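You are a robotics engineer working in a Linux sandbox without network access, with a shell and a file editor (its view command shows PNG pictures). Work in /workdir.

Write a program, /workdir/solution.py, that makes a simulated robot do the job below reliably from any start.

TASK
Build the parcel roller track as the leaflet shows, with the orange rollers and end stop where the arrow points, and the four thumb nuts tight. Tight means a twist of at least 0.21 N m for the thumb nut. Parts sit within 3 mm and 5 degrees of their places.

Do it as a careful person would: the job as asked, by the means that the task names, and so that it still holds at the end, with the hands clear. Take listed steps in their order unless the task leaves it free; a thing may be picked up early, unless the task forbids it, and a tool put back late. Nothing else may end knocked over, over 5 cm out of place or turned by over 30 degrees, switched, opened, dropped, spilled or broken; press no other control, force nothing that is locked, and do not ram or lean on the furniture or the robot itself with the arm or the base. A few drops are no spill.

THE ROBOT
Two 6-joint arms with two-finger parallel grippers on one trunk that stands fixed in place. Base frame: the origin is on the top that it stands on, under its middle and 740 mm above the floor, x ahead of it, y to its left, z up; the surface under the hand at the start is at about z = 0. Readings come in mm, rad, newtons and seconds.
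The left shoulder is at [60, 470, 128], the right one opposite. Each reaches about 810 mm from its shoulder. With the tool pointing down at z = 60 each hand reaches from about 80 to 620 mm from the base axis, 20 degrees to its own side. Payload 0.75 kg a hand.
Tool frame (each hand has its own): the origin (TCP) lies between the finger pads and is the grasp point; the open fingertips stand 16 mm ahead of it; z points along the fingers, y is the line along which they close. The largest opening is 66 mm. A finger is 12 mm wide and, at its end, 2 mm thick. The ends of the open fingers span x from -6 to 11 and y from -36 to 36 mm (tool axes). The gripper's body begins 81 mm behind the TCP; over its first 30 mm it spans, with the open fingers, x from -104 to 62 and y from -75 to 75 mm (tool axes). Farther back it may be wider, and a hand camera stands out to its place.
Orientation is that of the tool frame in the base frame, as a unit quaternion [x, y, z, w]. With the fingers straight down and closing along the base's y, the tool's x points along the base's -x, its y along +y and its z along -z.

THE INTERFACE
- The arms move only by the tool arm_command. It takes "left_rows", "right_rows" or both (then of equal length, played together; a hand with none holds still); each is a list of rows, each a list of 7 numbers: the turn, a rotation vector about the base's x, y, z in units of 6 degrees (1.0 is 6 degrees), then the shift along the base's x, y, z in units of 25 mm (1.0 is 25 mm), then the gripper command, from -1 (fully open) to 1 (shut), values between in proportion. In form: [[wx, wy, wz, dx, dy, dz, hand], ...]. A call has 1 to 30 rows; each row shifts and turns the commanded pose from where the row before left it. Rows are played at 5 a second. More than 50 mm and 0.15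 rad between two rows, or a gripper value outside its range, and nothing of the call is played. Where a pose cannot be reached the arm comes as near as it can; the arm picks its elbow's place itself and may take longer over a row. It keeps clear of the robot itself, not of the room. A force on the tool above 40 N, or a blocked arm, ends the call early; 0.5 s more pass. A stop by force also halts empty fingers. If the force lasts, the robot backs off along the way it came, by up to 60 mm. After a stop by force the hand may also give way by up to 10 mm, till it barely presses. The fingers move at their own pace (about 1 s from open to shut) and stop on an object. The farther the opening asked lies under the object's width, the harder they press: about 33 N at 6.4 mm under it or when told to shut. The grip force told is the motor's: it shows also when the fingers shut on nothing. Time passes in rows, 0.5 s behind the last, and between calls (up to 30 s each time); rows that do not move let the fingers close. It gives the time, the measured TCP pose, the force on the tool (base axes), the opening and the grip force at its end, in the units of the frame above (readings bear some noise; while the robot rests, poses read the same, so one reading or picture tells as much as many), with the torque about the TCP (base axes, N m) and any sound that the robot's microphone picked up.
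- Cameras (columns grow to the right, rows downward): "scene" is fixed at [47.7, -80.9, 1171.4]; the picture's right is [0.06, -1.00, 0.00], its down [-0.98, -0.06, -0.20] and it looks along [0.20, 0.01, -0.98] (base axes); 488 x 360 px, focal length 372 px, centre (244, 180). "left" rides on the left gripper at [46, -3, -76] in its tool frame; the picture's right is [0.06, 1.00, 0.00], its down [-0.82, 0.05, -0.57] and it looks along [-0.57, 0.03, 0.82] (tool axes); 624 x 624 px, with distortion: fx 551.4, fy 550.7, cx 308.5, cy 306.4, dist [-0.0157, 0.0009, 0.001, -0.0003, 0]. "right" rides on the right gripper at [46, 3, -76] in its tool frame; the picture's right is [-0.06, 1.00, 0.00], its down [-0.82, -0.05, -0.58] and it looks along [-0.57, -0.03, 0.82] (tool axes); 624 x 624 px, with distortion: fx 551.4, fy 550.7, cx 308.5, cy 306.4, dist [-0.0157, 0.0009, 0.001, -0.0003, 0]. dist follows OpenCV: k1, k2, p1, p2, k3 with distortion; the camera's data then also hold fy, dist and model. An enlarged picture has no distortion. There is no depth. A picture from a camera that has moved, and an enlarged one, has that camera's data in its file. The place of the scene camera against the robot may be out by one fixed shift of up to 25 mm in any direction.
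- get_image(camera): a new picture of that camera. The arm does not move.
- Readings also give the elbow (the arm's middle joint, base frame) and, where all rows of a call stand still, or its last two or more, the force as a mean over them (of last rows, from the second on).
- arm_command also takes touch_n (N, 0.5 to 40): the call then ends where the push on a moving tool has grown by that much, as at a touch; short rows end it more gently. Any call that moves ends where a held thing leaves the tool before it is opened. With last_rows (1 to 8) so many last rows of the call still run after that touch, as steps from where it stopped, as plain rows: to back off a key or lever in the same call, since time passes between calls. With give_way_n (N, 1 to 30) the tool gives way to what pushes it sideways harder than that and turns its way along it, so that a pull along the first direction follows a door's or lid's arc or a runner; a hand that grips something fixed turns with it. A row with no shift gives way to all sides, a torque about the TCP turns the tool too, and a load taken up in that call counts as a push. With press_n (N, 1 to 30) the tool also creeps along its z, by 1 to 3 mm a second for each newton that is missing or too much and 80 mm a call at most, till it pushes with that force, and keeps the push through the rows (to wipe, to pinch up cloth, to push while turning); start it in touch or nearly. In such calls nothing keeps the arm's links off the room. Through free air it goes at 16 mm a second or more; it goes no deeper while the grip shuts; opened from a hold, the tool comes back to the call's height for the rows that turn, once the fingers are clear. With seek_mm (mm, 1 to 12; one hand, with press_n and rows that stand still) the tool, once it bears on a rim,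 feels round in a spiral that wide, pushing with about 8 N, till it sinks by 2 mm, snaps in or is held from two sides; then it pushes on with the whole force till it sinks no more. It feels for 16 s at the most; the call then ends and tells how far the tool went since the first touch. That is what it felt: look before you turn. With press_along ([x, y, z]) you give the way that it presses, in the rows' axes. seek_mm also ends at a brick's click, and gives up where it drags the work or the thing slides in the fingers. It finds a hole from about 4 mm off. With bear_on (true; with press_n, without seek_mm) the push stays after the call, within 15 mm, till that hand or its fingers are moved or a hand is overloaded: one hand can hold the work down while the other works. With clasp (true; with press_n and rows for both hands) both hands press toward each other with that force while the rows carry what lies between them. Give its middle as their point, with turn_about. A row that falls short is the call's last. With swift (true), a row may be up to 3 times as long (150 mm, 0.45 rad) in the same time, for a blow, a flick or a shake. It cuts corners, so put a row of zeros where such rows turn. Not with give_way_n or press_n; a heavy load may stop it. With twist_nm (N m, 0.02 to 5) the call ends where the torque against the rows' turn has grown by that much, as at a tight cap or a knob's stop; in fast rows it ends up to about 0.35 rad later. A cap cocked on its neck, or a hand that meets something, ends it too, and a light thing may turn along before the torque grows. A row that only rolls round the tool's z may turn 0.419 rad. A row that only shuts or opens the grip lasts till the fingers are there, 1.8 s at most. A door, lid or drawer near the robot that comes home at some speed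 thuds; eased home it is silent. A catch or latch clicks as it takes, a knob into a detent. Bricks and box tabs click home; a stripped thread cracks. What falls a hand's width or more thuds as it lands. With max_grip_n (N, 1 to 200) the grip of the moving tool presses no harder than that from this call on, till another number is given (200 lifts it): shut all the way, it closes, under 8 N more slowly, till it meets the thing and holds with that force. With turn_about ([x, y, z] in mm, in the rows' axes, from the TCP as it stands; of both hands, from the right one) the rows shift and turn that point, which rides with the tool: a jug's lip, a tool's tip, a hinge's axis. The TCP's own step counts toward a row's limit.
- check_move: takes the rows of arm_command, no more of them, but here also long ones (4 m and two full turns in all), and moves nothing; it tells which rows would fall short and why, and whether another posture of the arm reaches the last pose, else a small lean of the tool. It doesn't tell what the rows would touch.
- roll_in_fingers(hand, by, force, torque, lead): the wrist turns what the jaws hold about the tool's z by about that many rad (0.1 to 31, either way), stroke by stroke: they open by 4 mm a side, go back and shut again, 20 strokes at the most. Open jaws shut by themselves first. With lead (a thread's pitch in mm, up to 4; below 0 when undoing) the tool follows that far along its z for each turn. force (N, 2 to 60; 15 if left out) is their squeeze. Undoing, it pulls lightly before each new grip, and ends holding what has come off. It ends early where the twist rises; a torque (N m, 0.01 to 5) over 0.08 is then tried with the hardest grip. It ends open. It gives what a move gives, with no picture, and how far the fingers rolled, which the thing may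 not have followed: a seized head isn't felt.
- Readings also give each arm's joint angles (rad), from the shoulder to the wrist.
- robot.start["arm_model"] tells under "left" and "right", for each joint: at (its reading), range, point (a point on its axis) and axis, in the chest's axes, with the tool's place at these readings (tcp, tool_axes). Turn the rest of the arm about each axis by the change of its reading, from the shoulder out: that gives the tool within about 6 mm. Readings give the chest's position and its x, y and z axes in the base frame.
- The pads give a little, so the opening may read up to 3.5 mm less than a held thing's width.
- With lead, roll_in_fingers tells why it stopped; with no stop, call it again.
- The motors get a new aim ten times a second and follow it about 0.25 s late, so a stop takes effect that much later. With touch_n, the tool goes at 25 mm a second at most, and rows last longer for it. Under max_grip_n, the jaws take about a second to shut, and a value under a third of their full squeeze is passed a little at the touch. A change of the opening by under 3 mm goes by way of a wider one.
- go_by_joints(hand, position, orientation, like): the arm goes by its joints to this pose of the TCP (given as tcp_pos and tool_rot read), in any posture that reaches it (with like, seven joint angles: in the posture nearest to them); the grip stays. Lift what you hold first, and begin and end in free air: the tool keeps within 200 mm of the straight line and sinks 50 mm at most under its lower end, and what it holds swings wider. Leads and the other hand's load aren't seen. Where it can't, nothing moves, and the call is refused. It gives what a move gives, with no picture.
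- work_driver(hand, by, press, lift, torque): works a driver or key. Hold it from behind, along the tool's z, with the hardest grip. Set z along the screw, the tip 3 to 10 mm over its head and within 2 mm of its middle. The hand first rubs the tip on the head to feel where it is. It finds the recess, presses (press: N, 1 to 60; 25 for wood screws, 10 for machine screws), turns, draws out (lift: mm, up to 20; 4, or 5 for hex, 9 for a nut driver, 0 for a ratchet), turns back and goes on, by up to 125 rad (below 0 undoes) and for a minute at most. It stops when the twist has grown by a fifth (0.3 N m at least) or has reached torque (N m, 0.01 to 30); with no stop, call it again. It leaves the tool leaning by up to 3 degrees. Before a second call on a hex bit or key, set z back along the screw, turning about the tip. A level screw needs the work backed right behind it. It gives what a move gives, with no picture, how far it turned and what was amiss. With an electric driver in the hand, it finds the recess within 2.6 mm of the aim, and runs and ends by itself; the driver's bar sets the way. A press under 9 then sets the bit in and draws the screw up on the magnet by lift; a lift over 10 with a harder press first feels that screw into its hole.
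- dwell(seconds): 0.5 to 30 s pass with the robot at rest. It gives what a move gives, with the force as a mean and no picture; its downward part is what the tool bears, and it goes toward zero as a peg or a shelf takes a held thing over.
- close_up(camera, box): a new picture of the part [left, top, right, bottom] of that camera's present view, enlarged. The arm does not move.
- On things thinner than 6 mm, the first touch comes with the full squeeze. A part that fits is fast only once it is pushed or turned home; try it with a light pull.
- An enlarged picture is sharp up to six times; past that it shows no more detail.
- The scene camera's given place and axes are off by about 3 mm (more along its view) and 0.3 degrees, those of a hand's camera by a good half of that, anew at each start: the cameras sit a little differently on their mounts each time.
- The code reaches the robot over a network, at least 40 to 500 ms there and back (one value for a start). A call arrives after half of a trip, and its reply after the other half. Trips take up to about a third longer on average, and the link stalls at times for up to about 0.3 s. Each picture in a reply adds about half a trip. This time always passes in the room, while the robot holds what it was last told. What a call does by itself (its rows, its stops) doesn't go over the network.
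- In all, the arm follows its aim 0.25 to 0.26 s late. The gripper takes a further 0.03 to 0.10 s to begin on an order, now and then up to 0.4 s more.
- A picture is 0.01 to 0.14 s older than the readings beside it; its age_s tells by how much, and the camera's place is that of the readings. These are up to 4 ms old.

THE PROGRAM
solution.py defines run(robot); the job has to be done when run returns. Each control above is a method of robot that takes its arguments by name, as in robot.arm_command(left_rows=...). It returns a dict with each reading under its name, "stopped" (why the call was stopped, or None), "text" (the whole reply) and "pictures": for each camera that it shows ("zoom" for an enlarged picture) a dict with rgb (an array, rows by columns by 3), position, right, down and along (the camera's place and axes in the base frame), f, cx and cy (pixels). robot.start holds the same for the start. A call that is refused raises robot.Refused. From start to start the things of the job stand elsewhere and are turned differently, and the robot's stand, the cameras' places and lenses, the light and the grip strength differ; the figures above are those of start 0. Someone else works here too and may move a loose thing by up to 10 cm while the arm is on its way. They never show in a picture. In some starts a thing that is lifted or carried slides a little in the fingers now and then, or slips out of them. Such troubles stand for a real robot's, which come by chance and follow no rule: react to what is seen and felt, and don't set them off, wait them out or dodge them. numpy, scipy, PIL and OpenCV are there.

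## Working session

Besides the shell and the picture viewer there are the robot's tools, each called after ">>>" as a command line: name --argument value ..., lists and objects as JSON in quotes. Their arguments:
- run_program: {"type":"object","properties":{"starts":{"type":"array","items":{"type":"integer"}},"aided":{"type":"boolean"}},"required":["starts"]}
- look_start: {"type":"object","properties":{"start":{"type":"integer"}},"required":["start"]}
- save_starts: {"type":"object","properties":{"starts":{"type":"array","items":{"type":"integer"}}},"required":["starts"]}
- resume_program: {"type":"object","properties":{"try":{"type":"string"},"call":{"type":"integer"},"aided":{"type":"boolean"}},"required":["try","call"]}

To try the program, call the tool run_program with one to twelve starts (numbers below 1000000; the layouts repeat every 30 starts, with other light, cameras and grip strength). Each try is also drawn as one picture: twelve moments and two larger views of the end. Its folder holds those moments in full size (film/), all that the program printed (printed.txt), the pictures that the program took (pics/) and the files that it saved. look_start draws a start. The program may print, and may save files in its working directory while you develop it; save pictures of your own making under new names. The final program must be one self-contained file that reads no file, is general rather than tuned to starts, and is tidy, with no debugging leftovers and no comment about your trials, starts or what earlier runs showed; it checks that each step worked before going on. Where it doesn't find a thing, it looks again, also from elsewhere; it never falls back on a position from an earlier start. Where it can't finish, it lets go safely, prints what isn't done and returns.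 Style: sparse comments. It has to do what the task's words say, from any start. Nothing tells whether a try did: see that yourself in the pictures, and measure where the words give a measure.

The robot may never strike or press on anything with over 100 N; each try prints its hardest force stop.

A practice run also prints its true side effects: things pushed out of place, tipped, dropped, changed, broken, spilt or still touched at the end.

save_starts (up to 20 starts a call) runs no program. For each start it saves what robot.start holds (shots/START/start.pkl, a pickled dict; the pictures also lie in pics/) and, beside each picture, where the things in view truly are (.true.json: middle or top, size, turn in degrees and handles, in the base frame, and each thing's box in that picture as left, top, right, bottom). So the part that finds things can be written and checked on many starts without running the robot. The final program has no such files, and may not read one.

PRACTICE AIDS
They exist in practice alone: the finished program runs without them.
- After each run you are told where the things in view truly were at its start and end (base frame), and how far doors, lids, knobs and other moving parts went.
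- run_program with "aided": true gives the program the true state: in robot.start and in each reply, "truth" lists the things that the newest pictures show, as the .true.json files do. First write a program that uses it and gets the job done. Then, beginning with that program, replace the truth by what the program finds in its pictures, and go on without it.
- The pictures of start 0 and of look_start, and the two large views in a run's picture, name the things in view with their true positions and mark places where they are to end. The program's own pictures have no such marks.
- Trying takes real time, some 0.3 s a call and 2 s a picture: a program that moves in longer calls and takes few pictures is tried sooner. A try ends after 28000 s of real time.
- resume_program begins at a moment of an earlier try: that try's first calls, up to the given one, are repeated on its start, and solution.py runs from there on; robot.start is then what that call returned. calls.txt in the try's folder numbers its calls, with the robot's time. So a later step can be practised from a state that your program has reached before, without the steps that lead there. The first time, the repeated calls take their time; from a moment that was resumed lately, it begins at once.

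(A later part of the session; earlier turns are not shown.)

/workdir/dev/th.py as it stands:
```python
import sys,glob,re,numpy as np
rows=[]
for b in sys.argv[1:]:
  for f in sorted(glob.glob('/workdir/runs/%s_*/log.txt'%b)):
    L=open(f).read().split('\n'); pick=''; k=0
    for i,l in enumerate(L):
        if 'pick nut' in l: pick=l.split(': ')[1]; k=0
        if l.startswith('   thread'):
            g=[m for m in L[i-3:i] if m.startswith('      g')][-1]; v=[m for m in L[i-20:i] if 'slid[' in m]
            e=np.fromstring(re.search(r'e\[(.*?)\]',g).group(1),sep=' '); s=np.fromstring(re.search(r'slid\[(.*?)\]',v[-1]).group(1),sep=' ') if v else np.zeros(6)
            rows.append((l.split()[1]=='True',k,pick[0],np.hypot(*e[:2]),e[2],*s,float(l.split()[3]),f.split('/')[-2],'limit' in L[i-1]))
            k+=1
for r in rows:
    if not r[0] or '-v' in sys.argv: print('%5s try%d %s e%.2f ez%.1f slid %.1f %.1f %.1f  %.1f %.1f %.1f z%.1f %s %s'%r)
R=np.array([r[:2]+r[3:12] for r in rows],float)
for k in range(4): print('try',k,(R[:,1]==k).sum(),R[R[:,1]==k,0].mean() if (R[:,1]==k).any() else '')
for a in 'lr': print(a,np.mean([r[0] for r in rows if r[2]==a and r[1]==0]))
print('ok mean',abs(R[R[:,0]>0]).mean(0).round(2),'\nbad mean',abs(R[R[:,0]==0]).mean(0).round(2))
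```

>>> run_program --starts '[7,21,16,22,23,24,25,26,27,28,29,10]' --aided true

```text
start 7: the program ran to its end; ended at 1694 s after 1083 calls; force stops 0; side effects: none; picture: runs/035_start7/film.png
truly, at the start (base frame, mm): track bed middle [309.0, 37.0, 39.0], turned -94.0 degrees; notched rail middle [280.0, 234.0, 15.0], turned -2.0 degrees; guide bar middle [272.0, 283.0, 8.0], turned -4.0 degrees; spacer middle [139.0, 138.0, 6.0], turned -72.0 degrees; notched rail middle [378.0, -221.0, 15.0], turned 0.0 degrees; guide bar middle [393.0, -264.0, 8.0], turned 1.0 degrees; spacer middle [105.0, -119.0, 6.0], turned -156.0 degrees; end stop middle [501.0, -14.0, 12.0], turned -4.0 degrees; steel roller middle [257.0, 400.0, 24.0], turned 0.0 degrees; steel roller middle [257.0, -380.0, 24.0], turned 0.0 degrees; steel roller middle [369.0, 400.0, 24.0], turned 0.0 degrees; steel roller middle [371.0, -380.0, 24.0], turned 0.0 degrees; steel roller middle [425.0, 400.0, 24.0], turned 0.0 degrees; brake roller middle [315.0, 400.0, 24.0], turned 0.0 degrees; thumb nut middle [519.0, 304.0, 8.0], turned -55.0 degrees; thumb nut middle [434.0, -61.0, 8.0], turned 44.0 degrees
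truly, at the end (base frame, mm): track bed middle [309.0, 38.0, 39.0], turned -94.0 degrees; notched rail middle [369.0, 33.0, 26.0], turned 86.0 degrees; guide bar middle [368.0, 34.0, 49.0], turned 86.0 degrees; spacer middle [259.0, 183.0, 63.0], turned -91.0 degrees; notched rail middle [250.0, 41.0, 26.0], turned 86.0 degrees; guide bar middle [250.0, 42.0, 49.0], turned 86.0 degrees; spacer middle [379.0, 174.0, 63.0], turned -162.0 degrees; end stop middle [299.0, -104.0, 69.0], turned -94.0 degrees; steel roller middle [312.0, 109.0, 33.0], turned 86.0 degrees; steel roller middle [305.0, 1.0, 33.0], turned -94.0 degrees; steel roller middle [310.0, 73.0, 33.0], turned 86.0 degrees; steel roller middle [308.0, 38.0, 33.0], turned -94.0 degrees; steel roller middle [315.0, 144.0, 33.0], turned 86.0 degrees; brake roller middle [303.0, -35.0, 33.0], turned -94.0 degrees; brake roller middle [300.0, -71.0, 33.0], turned -94.0 degrees; thumb nut middle [379.0, 175.0, 76.0], turned 30.0 degrees
Done: the track is built and its nuts are tight.
END call 1083 t 1693.9 cpu 155 MB 228

start 21: the program ran to its end; ended at 1596 s after 1050 calls; force stops 0; side effects: none; picture: runs/035_start21/film.png
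truly, at the start (base frame, mm): track bed middle [247.0, 10.0, 39.0], turned 86.0 degrees; notched rail middle [360.0, 252.0, 15.0], turned -1.0 degrees; guide bar middle [342.0, 296.0, 8.0], turned -2.0 degrees; spacer middle [430.0, 4.0, 6.0], turned 40.0 degrees; notched rail middle [365.0, -223.0, 15.0], turned -1.0 degrees; guide bar middle [361.0, -279.0, 8.0], turned 1.0 degrees; spacer middle [443.0, 82.0, 6.0], turned -62.0 degrees; end stop middle [496.0, 49.0, 12.0], turned 1.0 degrees; steel roller middle [257.0, 400.0, 24.0], turned 0.0 degrees; steel roller middle [257.0, -380.0, 24.0], turned 0.0 degrees; steel roller middle [369.0, 400.0, 24.0], turned 0.0 degrees; steel roller middle [371.0, -380.0, 24.0], turned 0.0 degrees; steel roller middle [425.0, 400.0, 24.0], turned 0.0 degrees; brake roller middle [315.0, 400.0, 24.0], turned 0.0 degrees; brake roller middle [313.0, -380.0, 24.0], turned 0.0 degrees; thumb nut middle [397.0, 146.0, 8.0], turned 25.0 degrees
truly, at the end (base frame, mm): track bed middle [247.0, 10.0, 39.0], turned 86.0 degrees; notched rail middle [306.0, 6.0, 26.0], turned -94.0 degrees; guide bar middle [187.0, 15.0, 49.0], turned -94.0 degrees; spacer middle [296.0, -136.0, 63.0], turned 80.0 degrees; notched rail middle [188.0, 15.0, 26.0], turned 86.0 degrees; guide bar middle [307.0, 5.0, 49.0], turned 86.0 degrees; end stop middle [257.0, 153.0, 69.0], turned 86.0 degrees; steel roller middle [252.0, 46.0, 33.0], turned 86.0 degrees; steel roller middle [241.0, -98.0, 33.0], turned -94.0 degrees; steel roller middle [246.0, -26.0, 33.0], turned 86.0 degrees; steel roller middle [243.0, -62.0, 33.0], turned -94.0 degrees; steel roller middle [249.0, 10.0, 33.0], turned 86.0 degrees; brake roller middle [257.0,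 118.0, 33.0], turned 86.0 degrees; brake roller middle [254.0, 83.0, 33.0], turned -94.0 degrees; thumb nut middle [198.0, 156.0, 76.0], turned 103.0 degrees; thumb nut middle [317.0, 147.0, 76.0], turned -163.0 degrees
Done: the track is built and its nuts are tight.
END call 1050 t 1595.7 cpu 138 MB 225

start 16: the program ran to its end; ended at 1744 s after 1137 calls; force stops 0; side effects: none; picture: runs/035_start16/film.png
truly, at the start (base frame, mm): track bed middle [153.0, 37.0, 39.0], turned 84.0 degrees; notched rail middle [370.0, 254.0, 15.0], turned -1.0 degrees; guide bar middle [370.0, 297.0, 8.0], turned -1.0 degrees; spacer middle [495.0, 338.0, 6.0], turned -2.0 degrees; notched rail middle [274.0, -192.0, 15.0], turned 177.0 degrees; guide bar middle [392.0, -250.0, 8.0], turned -2.0 degrees; spacer middle [408.0, -82.0, 6.0], turned -172.0 degrees; end stop middle [500.0, 36.0, 12.0], turned -1.0 degrees; steel roller middle [257.0, 400.0, 24.0], turned 0.0 degrees; steel roller middle [257.0, -380.0, 24.0], turned 0.0 degrees; steel roller middle [369.0, 400.0, 24.0], turned 0.0 degrees; steel roller middle [371.0, -380.0, 24.0], turned 0.0 degrees; steel roller middle [425.0, 400.0, 24.0], turned 0.0 degrees; brake roller middle [315.0, 400.0, 24.0], turned 0.0 degrees; brake roller middle [313.0, -380.0, 24.0], turned 0.0 degrees; thumb nut middle [431.0, 169.0, 8.0], turned -126.0 degrees
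truly, at the end (base frame, mm): track bed middle [153.0, 37.0, 39.0], turned 84.0 degrees; notched rail middle [213.0, 30.0, 26.0], turned -96.0 degrees; guide bar middle [94.0, 43.0, 49.0], turned -96.0 degrees; spacer middle [79.0, -98.0, 63.0], turned -26.0 degrees; notched rail middle [93.0, 43.0, 26.0], turned -96.0 degrees; guide bar middle [212.0, 32.0, 49.0], turned 84.0 degrees; spacer middle [197.0, -111.0, 63.0], turned -132.0 degrees; end stop middle [168.0, 178.0, 69.0], turned 84.0 degrees; steel roller middle [156.0, 36.0, 33.0], turned 84.0 degrees; steel roller middle [144.0, -70.0, 33.0], turned -96.0 degrees; steel roller middle [160.0, 72.0, 33.0], turned 84.0 degrees; steel roller middle [148.0, -36.0, 33.0], turned -96.0 degrees; steel roller middle [152.0, 1.0, 33.0], turned 84.0 degrees; brake roller middle [167.0, 143.0, 33.0], turned -96.0 degrees; brake roller middle [163.0, 108.0, 33.0], turned -96.0 degrees; thumb nut middle [228.0, 172.0, 76.0], turned -76.0 degrees
Not done: steel roller, steel roller
END call 1137 t 1743.9 cpu 163 MB 222

start 22: the program ran to its end; ended at 1892 s after 1230 calls; force stops 0; side effects: none; picture: runs/035_start22/film.png
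truly, at the start (base frame, mm): track bed middle [184.0, 13.0, 39.0], turned 102.0 degrees; notched rail middle [266.0, 231.0, 15.0], turned -3.0 degrees; guide bar middle [522.0, 290.0, 8.0], turned 6.0 degrees; spacer middle [409.0, -54.0, 6.0], turned 11.0 degrees; notched rail middle [343.0, -237.0, 15.0], turned 0.0 degrees; guide bar middle [361.0, -272.0, 8.0], turned 0.0 degrees; spacer middle [407.0, -174.0, 6.0], turned -85.0 degrees; end stop middle [471.0, -109.0, 12.0], turned -4.0 degrees; steel roller middle [257.0, 400.0, 24.0], turned 0.0 degrees; steel roller middle [257.0, -380.0, 24.0], turned 0.0 degrees; steel roller middle [369.0, 400.0, 24.0], turned 0.0 degrees; steel roller middle [371.0, -380.0, 24.0], turned 0.0 degrees; steel roller middle [425.0, 400.0, 24.0], turned 0.0 degrees; brake roller middle [315.0, 400.0, 24.0], turned 0.0 degrees; brake roller middle [313.0, -380.0, 24.0], turned 0.0 degrees; thumb nut middle [386.0, 58.0, 8.0], turned -97.0 degrees
truly, at the end (base frame, mm): track bed middle [183.0, 13.0, 39.0], turned 102.0 degrees; notched rail middle [242.0, 25.0, 26.0], turned -78.0 degrees; guide bar middle [242.0, 25.0, 49.0], turned -78.0 degrees; spacer middle [272.0, -113.0, 63.0], turned 81.0 degrees; notched rail middle [125.0, 0.0, 26.0], turned 102.0 degrees; guide bar middle [126.0, 0.0, 49.0], turned 102.0 degrees; spacer middle [155.0, -138.0, 63.0], turned -28.0 degrees; end stop middle [153.0, 152.0, 69.0], turned -78.0 degrees; steel roller middle [184.0, 12.0, 33.0], turned 102.0 degrees; steel roller middle [198.0, -58.0, 33.0], turned -78.0 degrees; steel roller middle [190.0, -23.0, 33.0], turned -78.0 degrees; steel roller middle [206.0, -93.0, 33.0], turned -78.0 degrees; steel roller middle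 [175.0, 48.0, 33.0], turned 102.0 degrees; brake roller middle [160.0, 118.0, 33.0], turned -78.0 degrees; brake roller middle [169.0, 83.0, 33.0], turned -78.0 degrees; thumb nut middle [95.0, 139.0, 76.0], turned -22.0 degrees
Done: the track is built and its nuts are tight.
END call 1230 t 1892.1 cpu 227 MB 264

start 23: the program ran to its end; ended at 1650 s after 1087 calls; force stops 0; side effects: none; picture: runs/035_start23/film.png
truly, at the start (base frame, mm): track bed middle [191.0, 41.0, 39.0], turned -94.0 degrees; notched rail middle [380.0, 256.0, 15.0], turned 0.0 degrees; guide bar middle [427.0, 296.0, 8.0], turned 2.0 degrees; spacer middle [357.0, -108.0, 6.0], turned 82.0 degrees; notched rail middle [218.0, -203.0, 15.0], turned 1.0 degrees; guide bar middle [452.0, -267.0, 8.0], turned -6.0 degrees; spacer middle [389.0, 30.0, 6.0], turned 97.0 degrees; end stop middle [441.0, 58.0, 12.0], turned -174.0 degrees; steel roller middle [257.0, 400.0, 24.0], turned 0.0 degrees; steel roller middle [257.0, -380.0, 24.0], turned 0.0 degrees; steel roller middle [369.0, 400.0, 24.0], turned 0.0 degrees; steel roller middle [371.0, -380.0, 24.0], turned 0.0 degrees; steel roller middle [425.0, 400.0, 24.0], turned 0.0 degrees; brake roller middle [315.0, 400.0, 24.0], turned 0.0 degrees; brake roller middle [313.0, -380.0, 24.0], turned 0.0 degrees; thumb nut middle [433.0, 205.0, 8.0], turned -81.0 degrees
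truly, at the end (base frame, mm): track bed middle [191.0, 41.0, 39.0], turned -94.0 degrees; notched rail middle [250.0, 37.0, 26.0], turned -94.0 degrees; guide bar middle [251.0, 36.0, 49.0], turned -94.0 degrees; spacer middle [261.0, 178.0, 63.0], turned 35.0 degrees; notched rail middle [132.0, 45.0, 26.0], turned 86.0 degrees; guide bar middle [132.0, 46.0, 49.0], turned 86.0 degrees; spacer middle [141.0, 187.0, 63.0], turned 50.0 degrees; end stop middle [181.0, -101.0, 69.0], turned 86.0 degrees; steel roller middle [193.0, 76.0, 33.0], turned 86.0 degrees; steel roller middle [188.0, 5.0, 33.0], turned -94.0 degrees; steel roller middle [198.0, 149.0, 33.0], turned 86.0 degrees; steel roller middle [190.0, 41.0, 33.0], turned -94.0 degrees; steel roller middle [195.0, 112.0, 33.0], turned 86.0 degrees; brake roller middle [185.0, -31.0, 33.0], turned 86.0 degrees; brake roller middle [183.0, -67.0, 33.0], turned -94.0 degrees; thumb nut middle [141.0, 187.0, 76.0], turned -7.0 degrees
Not done: notched rail
END call 1087 t 1650.0 cpu 154 MB 243

start 24: the program ran to its end; ended at 1894 s after 1062 calls; force stops 0; side effects: none; picture: runs/035_start24/film.png
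truly, at the start (base frame, mm): track bed middle [188.0, 32.0, 39.0], turned -108.0 degrees; notched rail middle [388.0, 250.0, 15.0], turned -1.0 degrees; guide bar middle [389.0, 297.0, 8.0], turned -4.0 degrees; spacer middle [438.0, -3.0, 6.0], turned 111.0 degrees; notched rail middle [256.0, -196.0, 15.0], turned -10.0 degrees; guide bar middle [314.0, -277.0, 8.0], turned 0.0 degrees; spacer middle [456.0, -130.0, 6.0], turned 31.0 degrees; end stop middle [483.0, 62.0, 12.0], turned -1.0 degrees; steel roller middle [257.0, 400.0, 24.0], turned 0.0 degrees; steel roller middle [257.0, -380.0, 24.0], turned 0.0 degrees; steel roller middle [369.0, 400.0, 24.0], turned 0.0 degrees; steel roller middle [371.0, -380.0, 24.0], turned 0.0 degrees; steel roller middle [425.0, 400.0, 24.0], turned 0.0 degrees; brake roller middle [315.0, 400.0, 24.0], turned 0.0 degrees; brake roller middle [313.0, -380.0, 24.0], turned 0.0 degrees; thumb nut middle [402.0, 85.0, 8.0], turned -127.0 degrees
truly, at the end (base frame, mm): track bed middle [188.0, 32.0, 39.0], turned -108.0 degrees; notched rail middle [131.0, 51.0, 26.0], turned -108.0 degrees; guide bar middle [131.0, 50.0, 49.0], turned -108.0 degrees; spacer middle [174.0, 186.0, 63.0], turned 49.0 degrees; notched rail middle [245.0, 15.0, 26.0], turned 72.0 degrees; guide bar middle [245.0, 14.0, 49.0], turned 72.0 degrees; spacer middle [289.0, 150.0, 63.0], turned 118.0 degrees; end stop middle [145.0, -104.0, 69.0], turned 72.0 degrees; steel roller middle [219.0, 136.0, 33.0], turned 72.0 degrees; steel roller middle [175.0, -1.0, 33.0], turned 72.0 degrees; steel roller middle [208.0, 102.0, 33.0], turned 72.0 degrees; steel roller middle [186.0, 33.0, 33.0], turned 72.0 degrees; steel roller middle [197.0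, 68.0, 33.0], turned 72.0 degrees; brake roller middle [165.0, -35.0, 33.0], turned 72.0 degrees; brake roller middle [154.0, -70.0, 33.0], turned -108.0 degrees; thumb nut middle [288.0, 150.0, 76.0], turned -12.0 degrees
Not done: steel roller
END call 1062 t 1893.8 cpu 125 MB 232

start 25: the program ran to its end; ended at 2373 s after 1177 calls; force stops 0; side effects: none; picture: runs/035_start25/film.png
truly, at the start (base frame, mm): track bed middle [301.0, 10.0, 39.0], turned -90.0 degrees; notched rail middle [97.0, 40.0, 15.0], turned -101.0 degrees; guide bar middle [416.0, 300.0, 8.0], turned -2.0 degrees; spacer middle [405.0, -69.0, 6.0], turned 71.0 degrees; notched rail middle [352.0, -256.0, 15.0], turned 11.0 degrees; guide bar middle [222.0, -194.0, 8.0], turned 0.0 degrees; spacer middle [333.0, 246.0, 6.0], turned -18.0 degrees; end stop middle [472.0, -47.0, 12.0], turned 20.0 degrees; steel roller middle [257.0, 400.0, 24.0], turned 0.0 degrees; steel roller middle [257.0, -380.0, 24.0], turned 0.0 degrees; steel roller middle [369.0, 400.0, 24.0], turned 0.0 degrees; steel roller middle [371.0, -380.0, 24.0], turned 0.0 degrees; steel roller middle [425.0, 400.0, 24.0], turned 0.0 degrees; brake roller middle [315.0, 400.0, 24.0], turned 0.0 degrees; brake roller middle [313.0, -380.0, 24.0], turned 0.0 degrees; thumb nut middle [458.0, 65.0, 8.0], turned -163.0 degrees
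truly, at the end (base frame, mm): track bed middle [301.0, 10.0, 39.0], turned -90.0 degrees; notched rail middle [360.0, 10.0, 26.0], turned -89.0 degrees; guide bar middle [361.0, 11.0, 49.0], turned 91.0 degrees; notched rail middle [242.0, 10.0, 26.0], turned 90.0 degrees; guide bar middle [241.0, 11.0, 49.0], turned 91.0 degrees; spacer middle [359.0, 153.0, 63.0], turned -67.0 degrees; end stop middle [303.0, -132.0, 69.0], turned -90.0 degrees; steel roller middle [300.0, 47.0, 33.0], turned 90.0 degrees; steel roller middle [300.0, -26.0, 33.0], turned -90.0 degrees; steel roller middle [299.0, 118.0, 33.0], turned 90.0 degrees; steel roller middle [301.0, 10.0, 33.0], turned -90.0 degrees; steel roller middle [300.0, 82.0, 33.0], turned 90.0 degrees; brake roller middle [301.0, -62.0, 33.0], turned 90.0 degrees; brake roller middle [302.0, -97.0, 33.0], turned -90.0 degrees; thumb nut middle [360.0, 153.0, 76.0], turned 21.0 degrees; thumb nut middle [240.0, 152.0, 76.0], turned -64.0 degrees
Done: the track is built and its nuts are tight.
END call 1177 t 2372.3 cpu 279 MB 228

start 26: the program ran to its end; ended at 4177 s after 2496 calls; force stops 0; side effects: none; picture: runs/035_start26/film.png
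truly, at the start (base frame, mm): track bed middle [264.0, 43.0, 39.0], turned -92.0 degrees; notched rail middle [132.0, 66.0, 15.0], turned -87.0 degrees; guide bar middle [361.0, 320.0, 8.0], turned 1.0 degrees; spacer middle [257.0, 271.0, 6.0], turned -114.0 degrees; notched rail middle [295.0, -155.0, 15.0], turned 2.0 degrees; guide bar middle [414.0, -222.0, 8.0], turned -2.0 degrees; spacer middle [476.0, -296.0, 6.0], turned -83.0 degrees; end stop middle [439.0, 104.0, 12.0], turned -7.0 degrees; steel roller middle [207.0, 450.0, 24.0], turned 0.0 degrees; steel roller middle [207.0, -330.0, 24.0], turned 0.0 degrees; steel roller middle [319.0, 450.0, 24.0], turned 0.0 degrees; steel roller middle [321.0, -330.0, 24.0], turned 0.0 degrees; steel roller middle [375.0, 450.0, 24.0], turned 0.0 degrees; brake roller middle [265.0, 450.0, 24.0], turned 0.0 degrees; brake roller middle [263.0, -330.0, 24.0], turned 0.0 degrees; thumb nut middle [387.0, 114.0, 8.0], turned -178.0 degrees
truly, at the end (base frame, mm): track bed middle [264.0, 43.0, 39.0], turned -92.0 degrees; notched rail middle [325.0, 41.0, 26.0], turned -92.0 degrees; guide bar middle [324.0, 42.0, 49.0], turned 88.0 degrees; notched rail middle [205.0, 45.0, 26.0], turned 88.0 degrees; guide bar middle [205.0, 46.0, 49.0], turned 88.0 degrees; end stop middle [261.0, -99.0, 69.0], turned -92.0 degrees; steel roller middle [269.0, 151.0, 33.0], turned 88.0 degrees; steel roller middle [264.0, 7.0, 33.0], turned -92.0 degrees; steel roller middle [266.0, 78.0, 33.0], turned 88.0 degrees; steel roller middle [266.0, 43.0, 33.0], turned -92.0 degrees; steel roller middle [267.0, 115.0, 33.0], turned 88.0 degrees; brake roller middle [264.0, -29.0, 33.0], turned 88.0 degrees; brake roller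 middle [263.0, -65.0, 33.0], turned -92.0 degrees; thumb nut middle [209.0, 187.0, 76.0], turned -24.0 degrees; thumb nut middle [328.0, 183.0, 76.0], turned -88.0 degrees; thumb nut middle [436.0, -32.0, 8.0], turned 27.0 degrees
Giving up: the thumb nuts do not get into place
Not done: thumb nut, thumb nut
END call 2496 t 4177.2 cpu 400 MB 227

start 27: the program ran to its end; ended at 2103 s after 1162 calls; force stops 0; side effects: none; picture: runs/035_start27/film.png
truly, at the start (base frame, mm): track bed middle [217.0, 10.0, 39.0], turned -54.0 degrees; notched rail middle [333.0, 241.0, 15.0], turned 1.0 degrees; guide bar middle [376.0, 291.0, 8.0], turned 1.0 degrees; spacer middle [413.0, -56.0, 6.0], turned -55.0 degrees; notched rail middle [336.0, -199.0, 15.0], turned 1.0 degrees; guide bar middle [532.0, -247.0, 8.0], turned 177.0 degrees; spacer middle [492.0, 147.0, 6.0], turned 30.0 degrees; end stop middle [482.0, 23.0, 12.0], turned 1.0 degrees; steel roller middle [257.0, 400.0, 24.0], turned 0.0 degrees; steel roller middle [257.0, -380.0, 24.0], turned 0.0 degrees; steel roller middle [369.0, 400.0, 24.0], turned 0.0 degrees; steel roller middle [371.0, -380.0, 24.0], turned 0.0 degrees; steel roller middle [425.0, 400.0, 24.0], turned 0.0 degrees; brake roller middle [315.0, 400.0, 24.0], turned 0.0 degrees; brake roller middle [313.0, -380.0, 24.0], turned 0.0 degrees; thumb nut middle [406.0, 148.0, 8.0], turned -83.0 degrees
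truly, at the end (base frame, mm): track bed middle [217.0, 10.0, 39.0], turned -55.0 degrees; notched rail middle [267.0, 44.0, 26.0], turned -55.0 degrees; guide bar middle [266.0, 44.0, 49.0], turned 125.0 degrees; spacer middle [85.0, 90.0, 63.0], turned -79.0 degrees; notched rail middle [168.0, -26.0, 26.0], turned 125.0 degrees; guide bar middle [167.0, -25.0, 49.0], turned 125.0 degrees; spacer middle [183.0, 161.0, 63.0], turned 36.0 degrees; end stop middle [299.0, -105.0, 69.0], turned -54.0 degrees; steel roller middle [197.0, 39.0, 33.0], turned -54.0 degrees; steel roller middle [238.0, -19.0, 33.0], turned -55.0 degrees; steel roller middle [155.0, 97.0, 33.0], turned -54.0 degrees; steel roller middle [217.0, 9.0, 33.0], turned -54.0 degrees; steel roller middle [176.0, 69.0, 33.0], turned -55.0 degrees; brake roller middle [260.0, -49.0, 33.0], turned 125.0 degrees; brake roller middle [279.0, -79.0, 33.0], turned -55.0 degrees; thumb nut middle [86.0, 91.0, 76.0], turned 27.0 degrees
Done: the track is built and its nuts are tight.
END call 1162 t 2102.7 cpu 174 MB 252

start 28: the program ran to its end; ended at 2393 s after 1506 calls; force stops 0; side effects: none; picture: runs/035_start28/film.png
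truly, at the start (base frame, mm): track bed middle [186.0, -28.0, 39.0], turned 88.0 degrees; notched rail middle [346.0, 242.0, 15.0], turned -8.0 degrees; guide bar middle [312.0, 175.0, 8.0], turned -5.0 degrees; spacer middle [309.0, 8.0, 6.0], turned 8.0 degrees; notched rail middle [354.0, -220.0, 15.0], turned -2.0 degrees; guide bar middle [453.0, -284.0, 8.0], turned -2.0 degrees; spacer middle [341.0, -114.0, 6.0], turned -11.0 degrees; end stop middle [490.0, -6.0, 12.0], turned 10.0 degrees; steel roller middle [257.0, 400.0, 24.0], turned 0.0 degrees; steel roller middle [257.0, -380.0, 24.0], turned 0.0 degrees; steel roller middle [369.0, 400.0, 24.0], turned 0.0 degrees; steel roller middle [371.0, -380.0, 24.0], turned 0.0 degrees; steel roller middle [425.0, 400.0, 24.0], turned 0.0 degrees; brake roller middle [315.0, 400.0, 24.0], turned 0.0 degrees; brake roller middle [313.0, -380.0, 24.0], turned 0.0 degrees; thumb nut middle [556.0, 314.0, 8.0], turned 92.0 degrees
truly, at the end (base frame, mm): track bed middle [186.0, -28.0, 39.0], turned 88.0 degrees; notched rail middle [125.0, -26.0, 26.0], turned -92.0 degrees; guide bar middle [126.0, -27.0, 49.0], turned -92.0 degrees; notched rail middle [246.0, -30.0, 26.0], turned 88.0 degrees; guide bar middle [246.0, -31.0, 49.0], turned 88.0 degrees; spacer middle [121.0, -169.0, 63.0], turned 31.0 degrees; end stop middle [191.0, 114.0, 69.0], turned 88.0 degrees; steel roller middle [186.0, -29.0, 33.0], turned 88.0 degrees; steel roller middle [184.0, -100.0, 33.0], turned -92.0 degrees; steel roller middle [184.0, -65.0, 33.0], turned 88.0 degrees; steel roller middle [181.0, -136.0, 33.0], turned -92.0 degrees; steel roller middle [187.0, 8.0, 33.0], turned 88.0 degrees; brake roller middle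 [190.0, 79.0, 33.0], turned 88.0 degrees; brake roller middle [189.0, 44.0, 33.0], turned -92.0 degrees; thumb nut middle [251.0, 111.0, 76.0], turned 155.0 degrees; thumb nut middle [131.0, 116.0, 76.0], turned -7.0 degrees
Not done: notched rail
END call 1506 t 2392.6 cpu 227 MB 244

start 29: the program ran to its end; ended at 1891 s after 1079 calls; force stops 0; side effects: none; picture: runs/035_start29/film.png
truly, at the start (base frame, mm): track bed middle [229.0, 86.0, 39.0], turned -86.0 degrees; notched rail middle [330.0, 295.0, 15.0], turned 1.0 degrees; guide bar middle [268.0, 348.0, 8.0], turned -1.0 degrees; spacer middle [422.0, -34.0, 6.0], turned -60.0 degrees; notched rail middle [307.0, -130.0, 15.0], turned -1.0 degrees; guide bar middle [255.0, -239.0, 8.0], turned -1.0 degrees; spacer middle [351.0, 54.0, 6.0], turned -136.0 degrees; end stop middle [446.0, 97.0, 12.0], turned -4.0 degrees; steel roller middle [207.0, 450.0, 24.0], turned 0.0 degrees; steel roller middle [207.0, -330.0, 24.0], turned 0.0 degrees; steel roller middle [319.0, 450.0, 24.0], turned 0.0 degrees; steel roller middle [321.0, -330.0, 24.0], turned 0.0 degrees; steel roller middle [375.0, 450.0, 24.0], turned 0.0 degrees; brake roller middle [265.0, 450.0, 24.0], turned 0.0 degrees; brake roller middle [263.0, -330.0, 24.0], turned 0.0 degrees; thumb nut middle [430.0, 222.0, 8.0], turned 161.0 degrees
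truly, at the end (base frame, mm): track bed middle [230.0, 86.0, 39.0], turned -86.0 degrees; notched rail middle [290.0, 91.0, 26.0], turned -86.0 degrees; guide bar middle [290.0, 90.0, 49.0], turned -86.0 degrees; spacer middle [279.0, 231.0, 63.0], turned -87.0 degrees; notched rail middle [170.0, 82.0, 26.0], turned 94.0 degrees; guide bar middle [169.0, 82.0, 49.0], turned 94.0 degrees; end stop middle [239.0, -55.0, 69.0], turned 94.0 degrees; steel roller middle [220.0, 194.0, 33.0], turned 95.0 degrees; steel roller middle [228.0, 86.0, 33.0], turned 94.0 degrees; steel roller middle [225.0, 122.0, 33.0], turned 94.0 degrees; steel roller middle [231.0, 51.0, 33.0], turned -86.0 degrees; steel roller middle [223.0, 159.0, 33.0], turned 94.0 degrees; brake roller middle [237.0, 14.0, 33.0], turned -86.0 degrees; brake roller middle [239.0, -22.0, 33.0], turned -86.0 degrees; thumb nut middle [159.0, 223.0, 76.0], turned -111.0 degrees; thumb nut middle [180.0, -60.0, 76.0], turned 86.0 degrees
Done: the track is built and its nuts are tight.
END call 1079 t 1890.6 cpu 161 MB 244

start 10: the program ran to its end; ended at 1631 s after 1084 calls; force stops 1, the hardest at 40 N; side effects: none; picture: runs/035_start10/film.png
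truly, at the start (base frame, mm): track bed middle [177.0, 0.0, 39.0], turned -84.0 degrees; notched rail middle [274.0, 234.0, 15.0], turned 172.0 degrees; guide bar middle [555.0, 302.0, 8.0], turned 176.0 degrees; spacer middle [325.0, 93.0, 6.0], turned 142.0 degrees; notched rail middle [385.0, -223.0, 15.0], turned 2.0 degrees; guide bar middle [332.0, -267.0, 8.0], turned -1.0 degrees; spacer middle [513.0, -335.0, 6.0], turned 30.0 degrees; end stop middle [483.0, -18.0, 12.0], turned -10.0 degrees; steel roller middle [257.0, 400.0, 24.0], turned 0.0 degrees; steel roller middle [257.0, -380.0, 24.0], turned 0.0 degrees; steel roller middle [369.0, 400.0, 24.0], turned 0.0 degrees; steel roller middle [371.0, -380.0, 24.0], turned 0.0 degrees; steel roller middle [425.0, 400.0, 24.0], turned 0.0 degrees; brake roller middle [315.0, 400.0, 24.0], turned 0.0 degrees; brake roller middle [313.0, -380.0, 24.0], turned 0.0 degrees; thumb nut middle [340.0, 44.0, 8.0], turned -141.0 degrees
truly, at the end (base frame, mm): track bed middle [177.0, -1.0, 39.0], turned -84.0 degrees; notched rail middle [118.0, -6.0, 26.0], turned 95.0 degrees; guide bar middle [237.0, 6.0, 49.0], turned 96.0 degrees; spacer middle [223.0, 147.0, 63.0], turned 118.0 degrees; notched rail middle [237.0, 5.0, 26.0], turned 96.0 degrees; guide bar middle [117.0, -7.0, 49.0], turned 96.0 degrees; end stop middle [191.0, -142.0, 69.0], turned -84.0 degrees; steel roller middle [165.0, 107.0, 33.0], turned 95.0 degrees; steel roller middle [176.0, 0.0, 33.0], turned -85.0 degrees; steel roller middle [169.0, 71.0, 33.0], turned 95.0 degrees; steel roller middle [179.0, -36.0, 33.0], turned -84.0 degrees; steel roller middle [172.0, 35.0, 33.0], turned 96.0 degrees; brake roller middle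 [183.0, -72.0, 33.0], turned 95.0 degrees; brake roller middle [186.0, -108.0, 33.0], turned -85.0 degrees; thumb nut middle [223.0, 146.0, 76.0], turned -18.0 degrees; thumb nut middle [104.0, 135.0, 76.0], turned -115.0 degrees
Done: the track is built and its nuts are tight.
END call 1084 t 1631.4 cpu 152 MB 263
```

```bash
cd /workdir; cat > dev/b.sh <<'E'
#!/bin/bash
# usage: b.sh NNN -> troubles in each start
for d in /workdir/runs/$1_*; do echo "## $(basename $d) $(grep -E '^==' $d/log.txt | tail -1)"; grep -nE "^(Try|   \[|\S*Error|\S*Trouble|Not|Giv|While)|relay|handover" $d/log.txt | grep -v "torque grew" | cut -c1-${2:-130} | awk '{k=$0; sub(/^[0-9]+:/,"",k); if (k!=last) print; last=k}' | head -${3:-14}; done
E
dev/b.sh 035; python3 dev/th.py 035 | tail -9
```

```text
## 035_start10 == nut call 972 t 1446 lost []
64:   [59] arm_command stopped=stopped in row 6 (right hand): the held thing left the tool | 
65:Trying again: the right arm stopped in row 6 (right hand): the held thing left the tool; the commanded pose is now the measured
434:   [518] arm_command stopped=stopped in row 6 (right hand): the held thing left the tool | 
435:Trying again: the right arm stopped in row 6 (right hand): the held thing left the tool; the commanded pose is now the measure
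577:   [689] arm_command stopped=stopped in row 4 (right hand): the force on the tool passed its limit at 40 N (the readings are f
## 035_start16 == nut call 983 t 1510 lost []
289:Trying again: the brake roller is not where it was
330:Trying again: the guide bar has to be taken another way
733:  pick nut at [415. -21.  -0.] cost 13.9: right x-2 face0 tilt10 relay(365,-105)
821:Not done: steel roller, steel roller
## 035_start21 == nut call 940 t 1411 lost []
102:Trying again: the notched rail is not where it was
## 035_start22 == nut call 1119 t 1697 lost []
414:  pick stop at [ 467. -107.   -0.] cost 12.4: right x0 face0 tilt10 relay(320,0)
423:Trying again: the end stop is not to be seen in the fingers
424:   [500] arm_command stopped=stopped in row 1 (right hand): the held thing left the tool | 
425:Trying again: the left arm stopped in row 1 (right hand): the held thing left the tool; the commanded pose is now the measured
452:  pick stop at [ 466. -113.    0.] cost 12.4: right x0 face0 tilt10 relay(320,0)
478:Trying again: the end stop sticks
506:  pick stop at [ 463. -113.   -0.] cost 12.4: right x0 face0 tilt10 relay(320,0)
829:   [1069] arm_command stopped=stopped in row 6 (right hand): the held thing left the tool | 
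844:  pick nut at [490.  65.  -0.] cost 13.3: left x-4 face0 tilt20 relay(350,-45)
## 035_start23 == nut call 982 t 1468 lost []
397:  pick stop at [447.  60.  -0.] cost 12.6: left x0 face0 tilt10 relay(320,0)
559:   [704] arm_command stopped=stopped in row 4 (right hand): the held thing left the tool | 
634:Trying again: the thumb nut is not where it was
715:  pick nut at [500. -81.  -0.] cost 13.3: right x-4 face0 tilt20 relay(335,60)
786:Not done: notched rail
## 035_start24 == nut call 921 t 1618 lost []
780:Not done: steel roller
## 035_start25 == nut call 1071 t 2146 lost []
797:  pick nut at [463.  68.  -0.] cost 12.6: left x-2 face0 tilt10 relay(170,60)
## 035_start26 == nut call 2451 t 4091 lost ['nut']
398:  pick stop at [439. 106.  -0.] cost 12.6: left x0 face0 tilt10 relay(140,-60)
491:  pick spacer at [ 480. -294.   -0.] cost 12.9: right x0 face0 tilt10 relay(140,75)
634:  pick nut at [376.  12.  -0.] cost 14.4: right x4 face0 tilt20 relay(110,-195)
663:   [860] arm_command stopped=stopped in row 1 (right hand): the held thing left the tool | 
664:Trying again: the right arm stopped in row 1 (right hand): the held thing left the tool; the commanded pose is now the measure
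687:Trying again: the thumb nut is not where it was
722:Trying again: a thumb nut is not to be found
734:Trying again: the thumb nut is not where it was
768:Trying again: a thumb nut is not to be found
787:Trying again: the thumb nut is not where it was
822:Trying again: a thumb nut is not to be found
902:Trying again: the thumb nut does not go in
903:  instead right x0 face0 tilt1 relay(125,-135)
941:Trying again: a thumb nut is not to be found
## 035_start27 == nut call 1056 t 1887 lost []
434:Trying again: the guide bar is askew in the fingers
444:  instead left x9 face-1 tilt25 relay(230,225)
## 035_start28 == nut call 1347 t 2106 lost []
620:   [808] arm_command stopped=stopped in row 1 (left hand): the held thing left the tool | 
621:Trying again: the left arm stopped in row 1 (left hand): the held thing left the tool; the commanded pose is now the measured 
632:Trying again: the thumb nut is not where it was
666:Trying again: a thumb nut is not to be found
675:Trying again: the thumb nut is not where it was
708:Trying again: a thumb nut is not to be found
717:Trying again: the thumb nut is not where it was
751:Trying again: a thumb nut is not to be found
837:Trying again: the nut is not on its stud
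997:Not done: notched rail
## 035_start29 == nut call 961 t 1677 lost []
313:Trying again: the brake roller is not where it was
## 035_start7 == nut call 973 t 1510 lost []
689:Trying again: the thumb nut has to be taken another way
False try1 r e0.10 ez0.2 slid 0.9 0.9 -0.6  0.1 -0.0 -0.0 z83.7 035_start7 False
try 0 48 0.7291666666666666
try 1 13 0.38461538461538464
try 2 8 0.25
try 3 6 0.5
l 0.8148148148148148
r 0.6190476190476191
ok mean [ 1.    0.55  0.35  0.45  1.17  0.43  0.92  0.1   0.38  0.14 75.96] 
bad mean [ 0.    1.06  0.45  0.34  1.11  0.45  1.87  0.14  0.32  0.17 82.61]
```

```bash
cd /workdir && sed -n 632,740p runs/035_start26/log.txt | grep -v "^      g" | cut -c1-170
```

```text
   v822 l sh0.75 bed(264.1 42.9 -91.18) nut 77:0.82 off[ 0.04 -0.13 -0.07  0.05 -0.07  0.  ] low:rai0.49
== nut call 822 t 1469 lost []
  pick nut at [376.  12.  -0.] cost 14.4: right x4 face0 tilt20 relay(110,-195)
   v825 r sh0.68 bed(264.3 42.8 -91.15) nut 65:0.69 low:
   v828 r sh0.62 bed(264.4 42.7 -91.14) nut 81:0.72 low:
   width 25.30
      rise833 z84.7 f[ 1.  0. -3.]
   v834 r sh0.66 bed(264.3 42.7 -91.14) nut 80:0.81 slid[ 1.62  0.69 -1.52  0.11  0.04  0.1 ] sd[0.43 0.35 0.84 0.36 0.43 0.15] low:rai0.36
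      rise844 z74.7 f[ 1.  0. -3.]
   v846 r sh0.64 bed(264.4 42.7 -91.11) nut 63:0.72 low:
== nut call 846 t 1518 lost []
  pick nut at [ 111. -194.   -0.] cost 4.6: right x0 face0 tilt0 goal [142.  60.  69.]
   v849 r sh0.63 bed(264.5 42.7 -91.11) nut 69:0.57 low:
   v852 r sh0.57 bed(264.4 42.7 -91.11) nut 84:0.72 low:
   width 24.90
      rise857 z82.8 f[-0.  1. -3.]
   v858 r sh0.60 bed(264.4 42.7 -91.11) nut 77:0.77 slid[ 0.62  0.7  -0.04  0.01 -0.33  0.14] sd[0.66 0.47 0.76 0.35 0.43 0.15] low:
   [860] arm_command stopped=stopped in row 1 (right hand): the held thing left the tool | 
Trying again: the right arm stopped in row 1 (right hand): the held thing left the tool; the commanded pose is now the measured one
      rise864 z168.8 f[-0.  0. -2.]
== nut call 865 t 1544 lost ['nut']
   v868 r sh0.57 bed(264.4 42.7 -91.12)  low:bed0.20
   acquire nut False [ 111. -191.    0.]
   v871 r sh0.72 bed(264.4 42.8 -91.13)  low:
   v884 s sh0.72 bed(264.4 42.8 -91.11)  low:rai0.35
   acquire nut False [ 111. -191.    0.]
   v887 l sh0.00 bed(264.4 42.8 -91.11)  low:
   v890 r sh0.00 bed(264.4 42.8 -91.11)  low:
   v893 l sh0.00 bed(264.4 42.8 -91.11)  low:
   v896 r sh0.64 bed(264.4 42.8 -91.12)  low:
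   v899 r sh0.54 bed(264.4 42.8 -91.12)  low:
   acquire nut True [ 177. -247.   -0.]
   v902 r sh0.52 bed(264.4 42.9 -91.12) nut 45:0.37 low:rai0.43 ora0.38 nut0.37
   acquire nut False [ 177. -247.   -0.]
  pick nut at [ 177. -247.   -0.] cost 4.7: right x0 face0 tilt0 goal [142.  60.  69.]
   v905 r sh0.55 bed(264.4 42.9 -91.13) nut 65:0.43 low:nut0.43
   acquire nut False [ 178. -246.   -0.]
   v908 r sh0.06 bed(264.4 42.9 -91.13) nut 85:0.09 low:nut0.09
   acquire nut False [ 178. -246.   -0.]
Trying again: the thumb nut is not where it was
      rise911 z72.5 f[ 0.  0. -2.]
      rise912 z86.5 f[-0.  1. -3.]
      rise913 z101.3 f[ 1.  0. -2.]
      rise914 z116.1 f[ 0.  0. -3.]
      rise915 z130.3 f[ 0.  1. -3.]
== nut call 916 t 1626 lost ['nut']
   v919 r sh0.62 bed(264.4 42.9 -91.13)  low:
   v922 r sh0.65 bed(264.4 42.9 -91.13)  low:
   v935 s sh0.73 bed(264.4 42.9 -91.13)  low:rai0.35
   v938 l sh0.00 bed(264.4 42.9 -91.13)  low:
   v941 r sh0.00 bed(264.4 42.9 -91.13)  low:
   v944 l sh0.00 bed(264.4 42.9 -91.13)  low:
   v947 r sh0.68 bed(264.4 42.9 -91.13)  low:
   v950 r sh0.56 bed(264.4 42.9 -91.13)  low:
   v953 l sh0.72 bed(264.4 42.9 -91.13)  low:
   v956 r sh0.00 bed(264.4 42.9 -91.13)  low:
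   v959 l sh0.66 bed(264.4 42.9 -91.13)  low:
   v962 l sh0.55 bed(264.4 42.9 -91.13)  low:rai0.15 bar0.48 ora0.47 ste0.35 ste0.14
   v965 l sh0.71 bed(264.4 42.9 -91.14)  low:rai0.41 ora0.37 ora0.42 ste0.42
   acquire nut False [ 178. -246.   -0.]
   acquire nut False [ 178. -246.   -0.]
   v968 l sh0.74 bed(264.4 42.9 -91.14)  low:rai0.45
   v971 r sh0.75 bed(264.4 42.9 -91.14)  low:
   v974 r sh0.66 bed(264.4 42.9 -91.14)  low:ora0.41 ste0.50 ste0.27
   acquire nut False [ 178. -246.   -0.]
   acquire nut False [ 178. -246.   -0.]
   v977 r sh0.65 bed(264.4 42.9 -91.14)  low:
   v980 l sh0.63 bed(264.4 42.9 -91.14)  low:bed0.14
   v983 l sh0.61 bed(264.4 43.0 -91.14)  low:bed0.10 rai0.17
   v986 l sh0.43 bed(264.4 43.0 -91.15)  low:
   v989 r sh0.00 bed(264.4 43.0 -91.15)  low:
   v992 l sh0.00 bed(264.4 43.0 -91.15)  low:
   v995 l sh0.00 bed(264.4 43.0 -91.15)  low:
   v998 r sh0.00 bed(264.4 43.0 -91.15)  low:
Trying again: a thumb nut is not to be found
== nut call 1000 t 1758 lost ['nut']
   v1003 r sh0.71 bed(264.4 43.0 -91.15)  low:
   acquire nut False [ 178. -246.   -0.]
   v1006 r sh0.70 bed(264.4 43.0 -91.15)  low:
   v1019 s sh0.72 bed(264.4 43.0 -91.15)  low:rai0.33
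   acquire nut True [ 176. -242.   -0.]
   v1023 r sh0.63 bed(264.4 43.0 -91.15) nut 45:0.56 low:
  pick nut at [ 177. -245.   -0.] cost 4.6: right x0 face0 tilt0 goal [142. -60.  69.]
   v1026 r sh0.51 bed(264.4 43.0 -91.15) nut 64:0.13 low:sto0.48 nut0.13
   acquire nut False [ 177. -245.   -0.]
Trying again: the thumb nut is not where it was
      rise1028 z90.2 f[ 0.  0. -2.]
      rise1029 z104.2 f[ 0.  1. -2.]
      rise1030 z119.0 f[ 0.  0. -2.]
      rise1031 z134.0 f[ 0.  1. -2.]
== nut call 1032 t 1814 lost ['nut']
   v1035 r sh0.74 bed(264.4 43.0 -91.15)  low:
```

```bash
cd /workdir && sed -n 615,645p runs/035_start28/log.txt | grep -v "^      g" | cut -c1-150; python3 - <<'E'
import cv2,glob,numpy as np
ims=[]
for r,n in (('035_start26',902),('035_start26',905),('035_start26',908),('035_start26',1026)):
    ims.append(cv2.imread(glob.glob('/workdir/runs/%s/v%04d_*.jpg'%(r,n))[0]))
cv2.imwrite('/workdir/view/a.png',np.vstack([np.hstack(ims[:2]),np.hstack(ims[2:])]))
E
```

```text
   width 26.70
      rise805 z82.7 f[-0. -1. -2.]
   v806 l sh0.57 bed(182.1 -26.9 87.94) nut 86:0.77 slid[ 0.07 -0.2   0.28 -0.04 -0.27 -0.08] sd[1.27 1.11 0.73 0.35 0.43 0.22] low:
   [808] arm_command stopped=stopped in row 1 (left hand): the held thing left the tool | 
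Trying again: the left arm stopped in row 1 (left hand): the held thing left the tool; the commanded pose is now the measured one
      rise811 z171.0 f[-3.  1. -2.]
== nut call 813 t 1276 lost ['nut']
   v816 l sh0.00 bed(182.1 -26.9 87.94)  low:
   v819 l sh0.00 bed(182.1 -26.9 87.94)  low:
   acquire nut True [525. 261.  -0.]
   v822 l sh0.44 bed(182.1 -26.9 87.94) nut 46:0.73 low:
  pick nut at [526. 260.  -0.] cost 4.9: left x0 face0 tilt0 goal [142.  60.  69.]
   v825 l sh0.16 bed(182.1 -26.9 87.94) nut 67:0.23 low:nut0.23
   acquire nut False [526. 260.  -0.]
Trying again: the thumb nut is not where it was
      rise826 z89.9 f[ 1. -0. -2.]
      rise827 z104.6 f[ 0. -0. -2.]
      rise828 z119.6 f[ 1. -0. -2.]
      rise829 z133.8 f[ 0. -0. -3.]
== nut call 831 t 1297 lost ['nut']
   v834 l sh0.00 bed(182.1 -26.9 87.94)  low:
   v837 l sh0.00 bed(182.1 -26.9 87.94)  low:
   v849 s sh0.79 bed(182.2 -27.1 88.03)  low:nut0.04
   acquire nut False [526. 260.  -0.]
   acquire nut False [526. 260.  -0.]
   acquire nut False [526. 260.  -0.]
   v852 r sh0.00 bed(182.2 -27.1 88.03)  low:
   v855 r sh0.72 bed(182.2 -27.1 88.02)  low:
```

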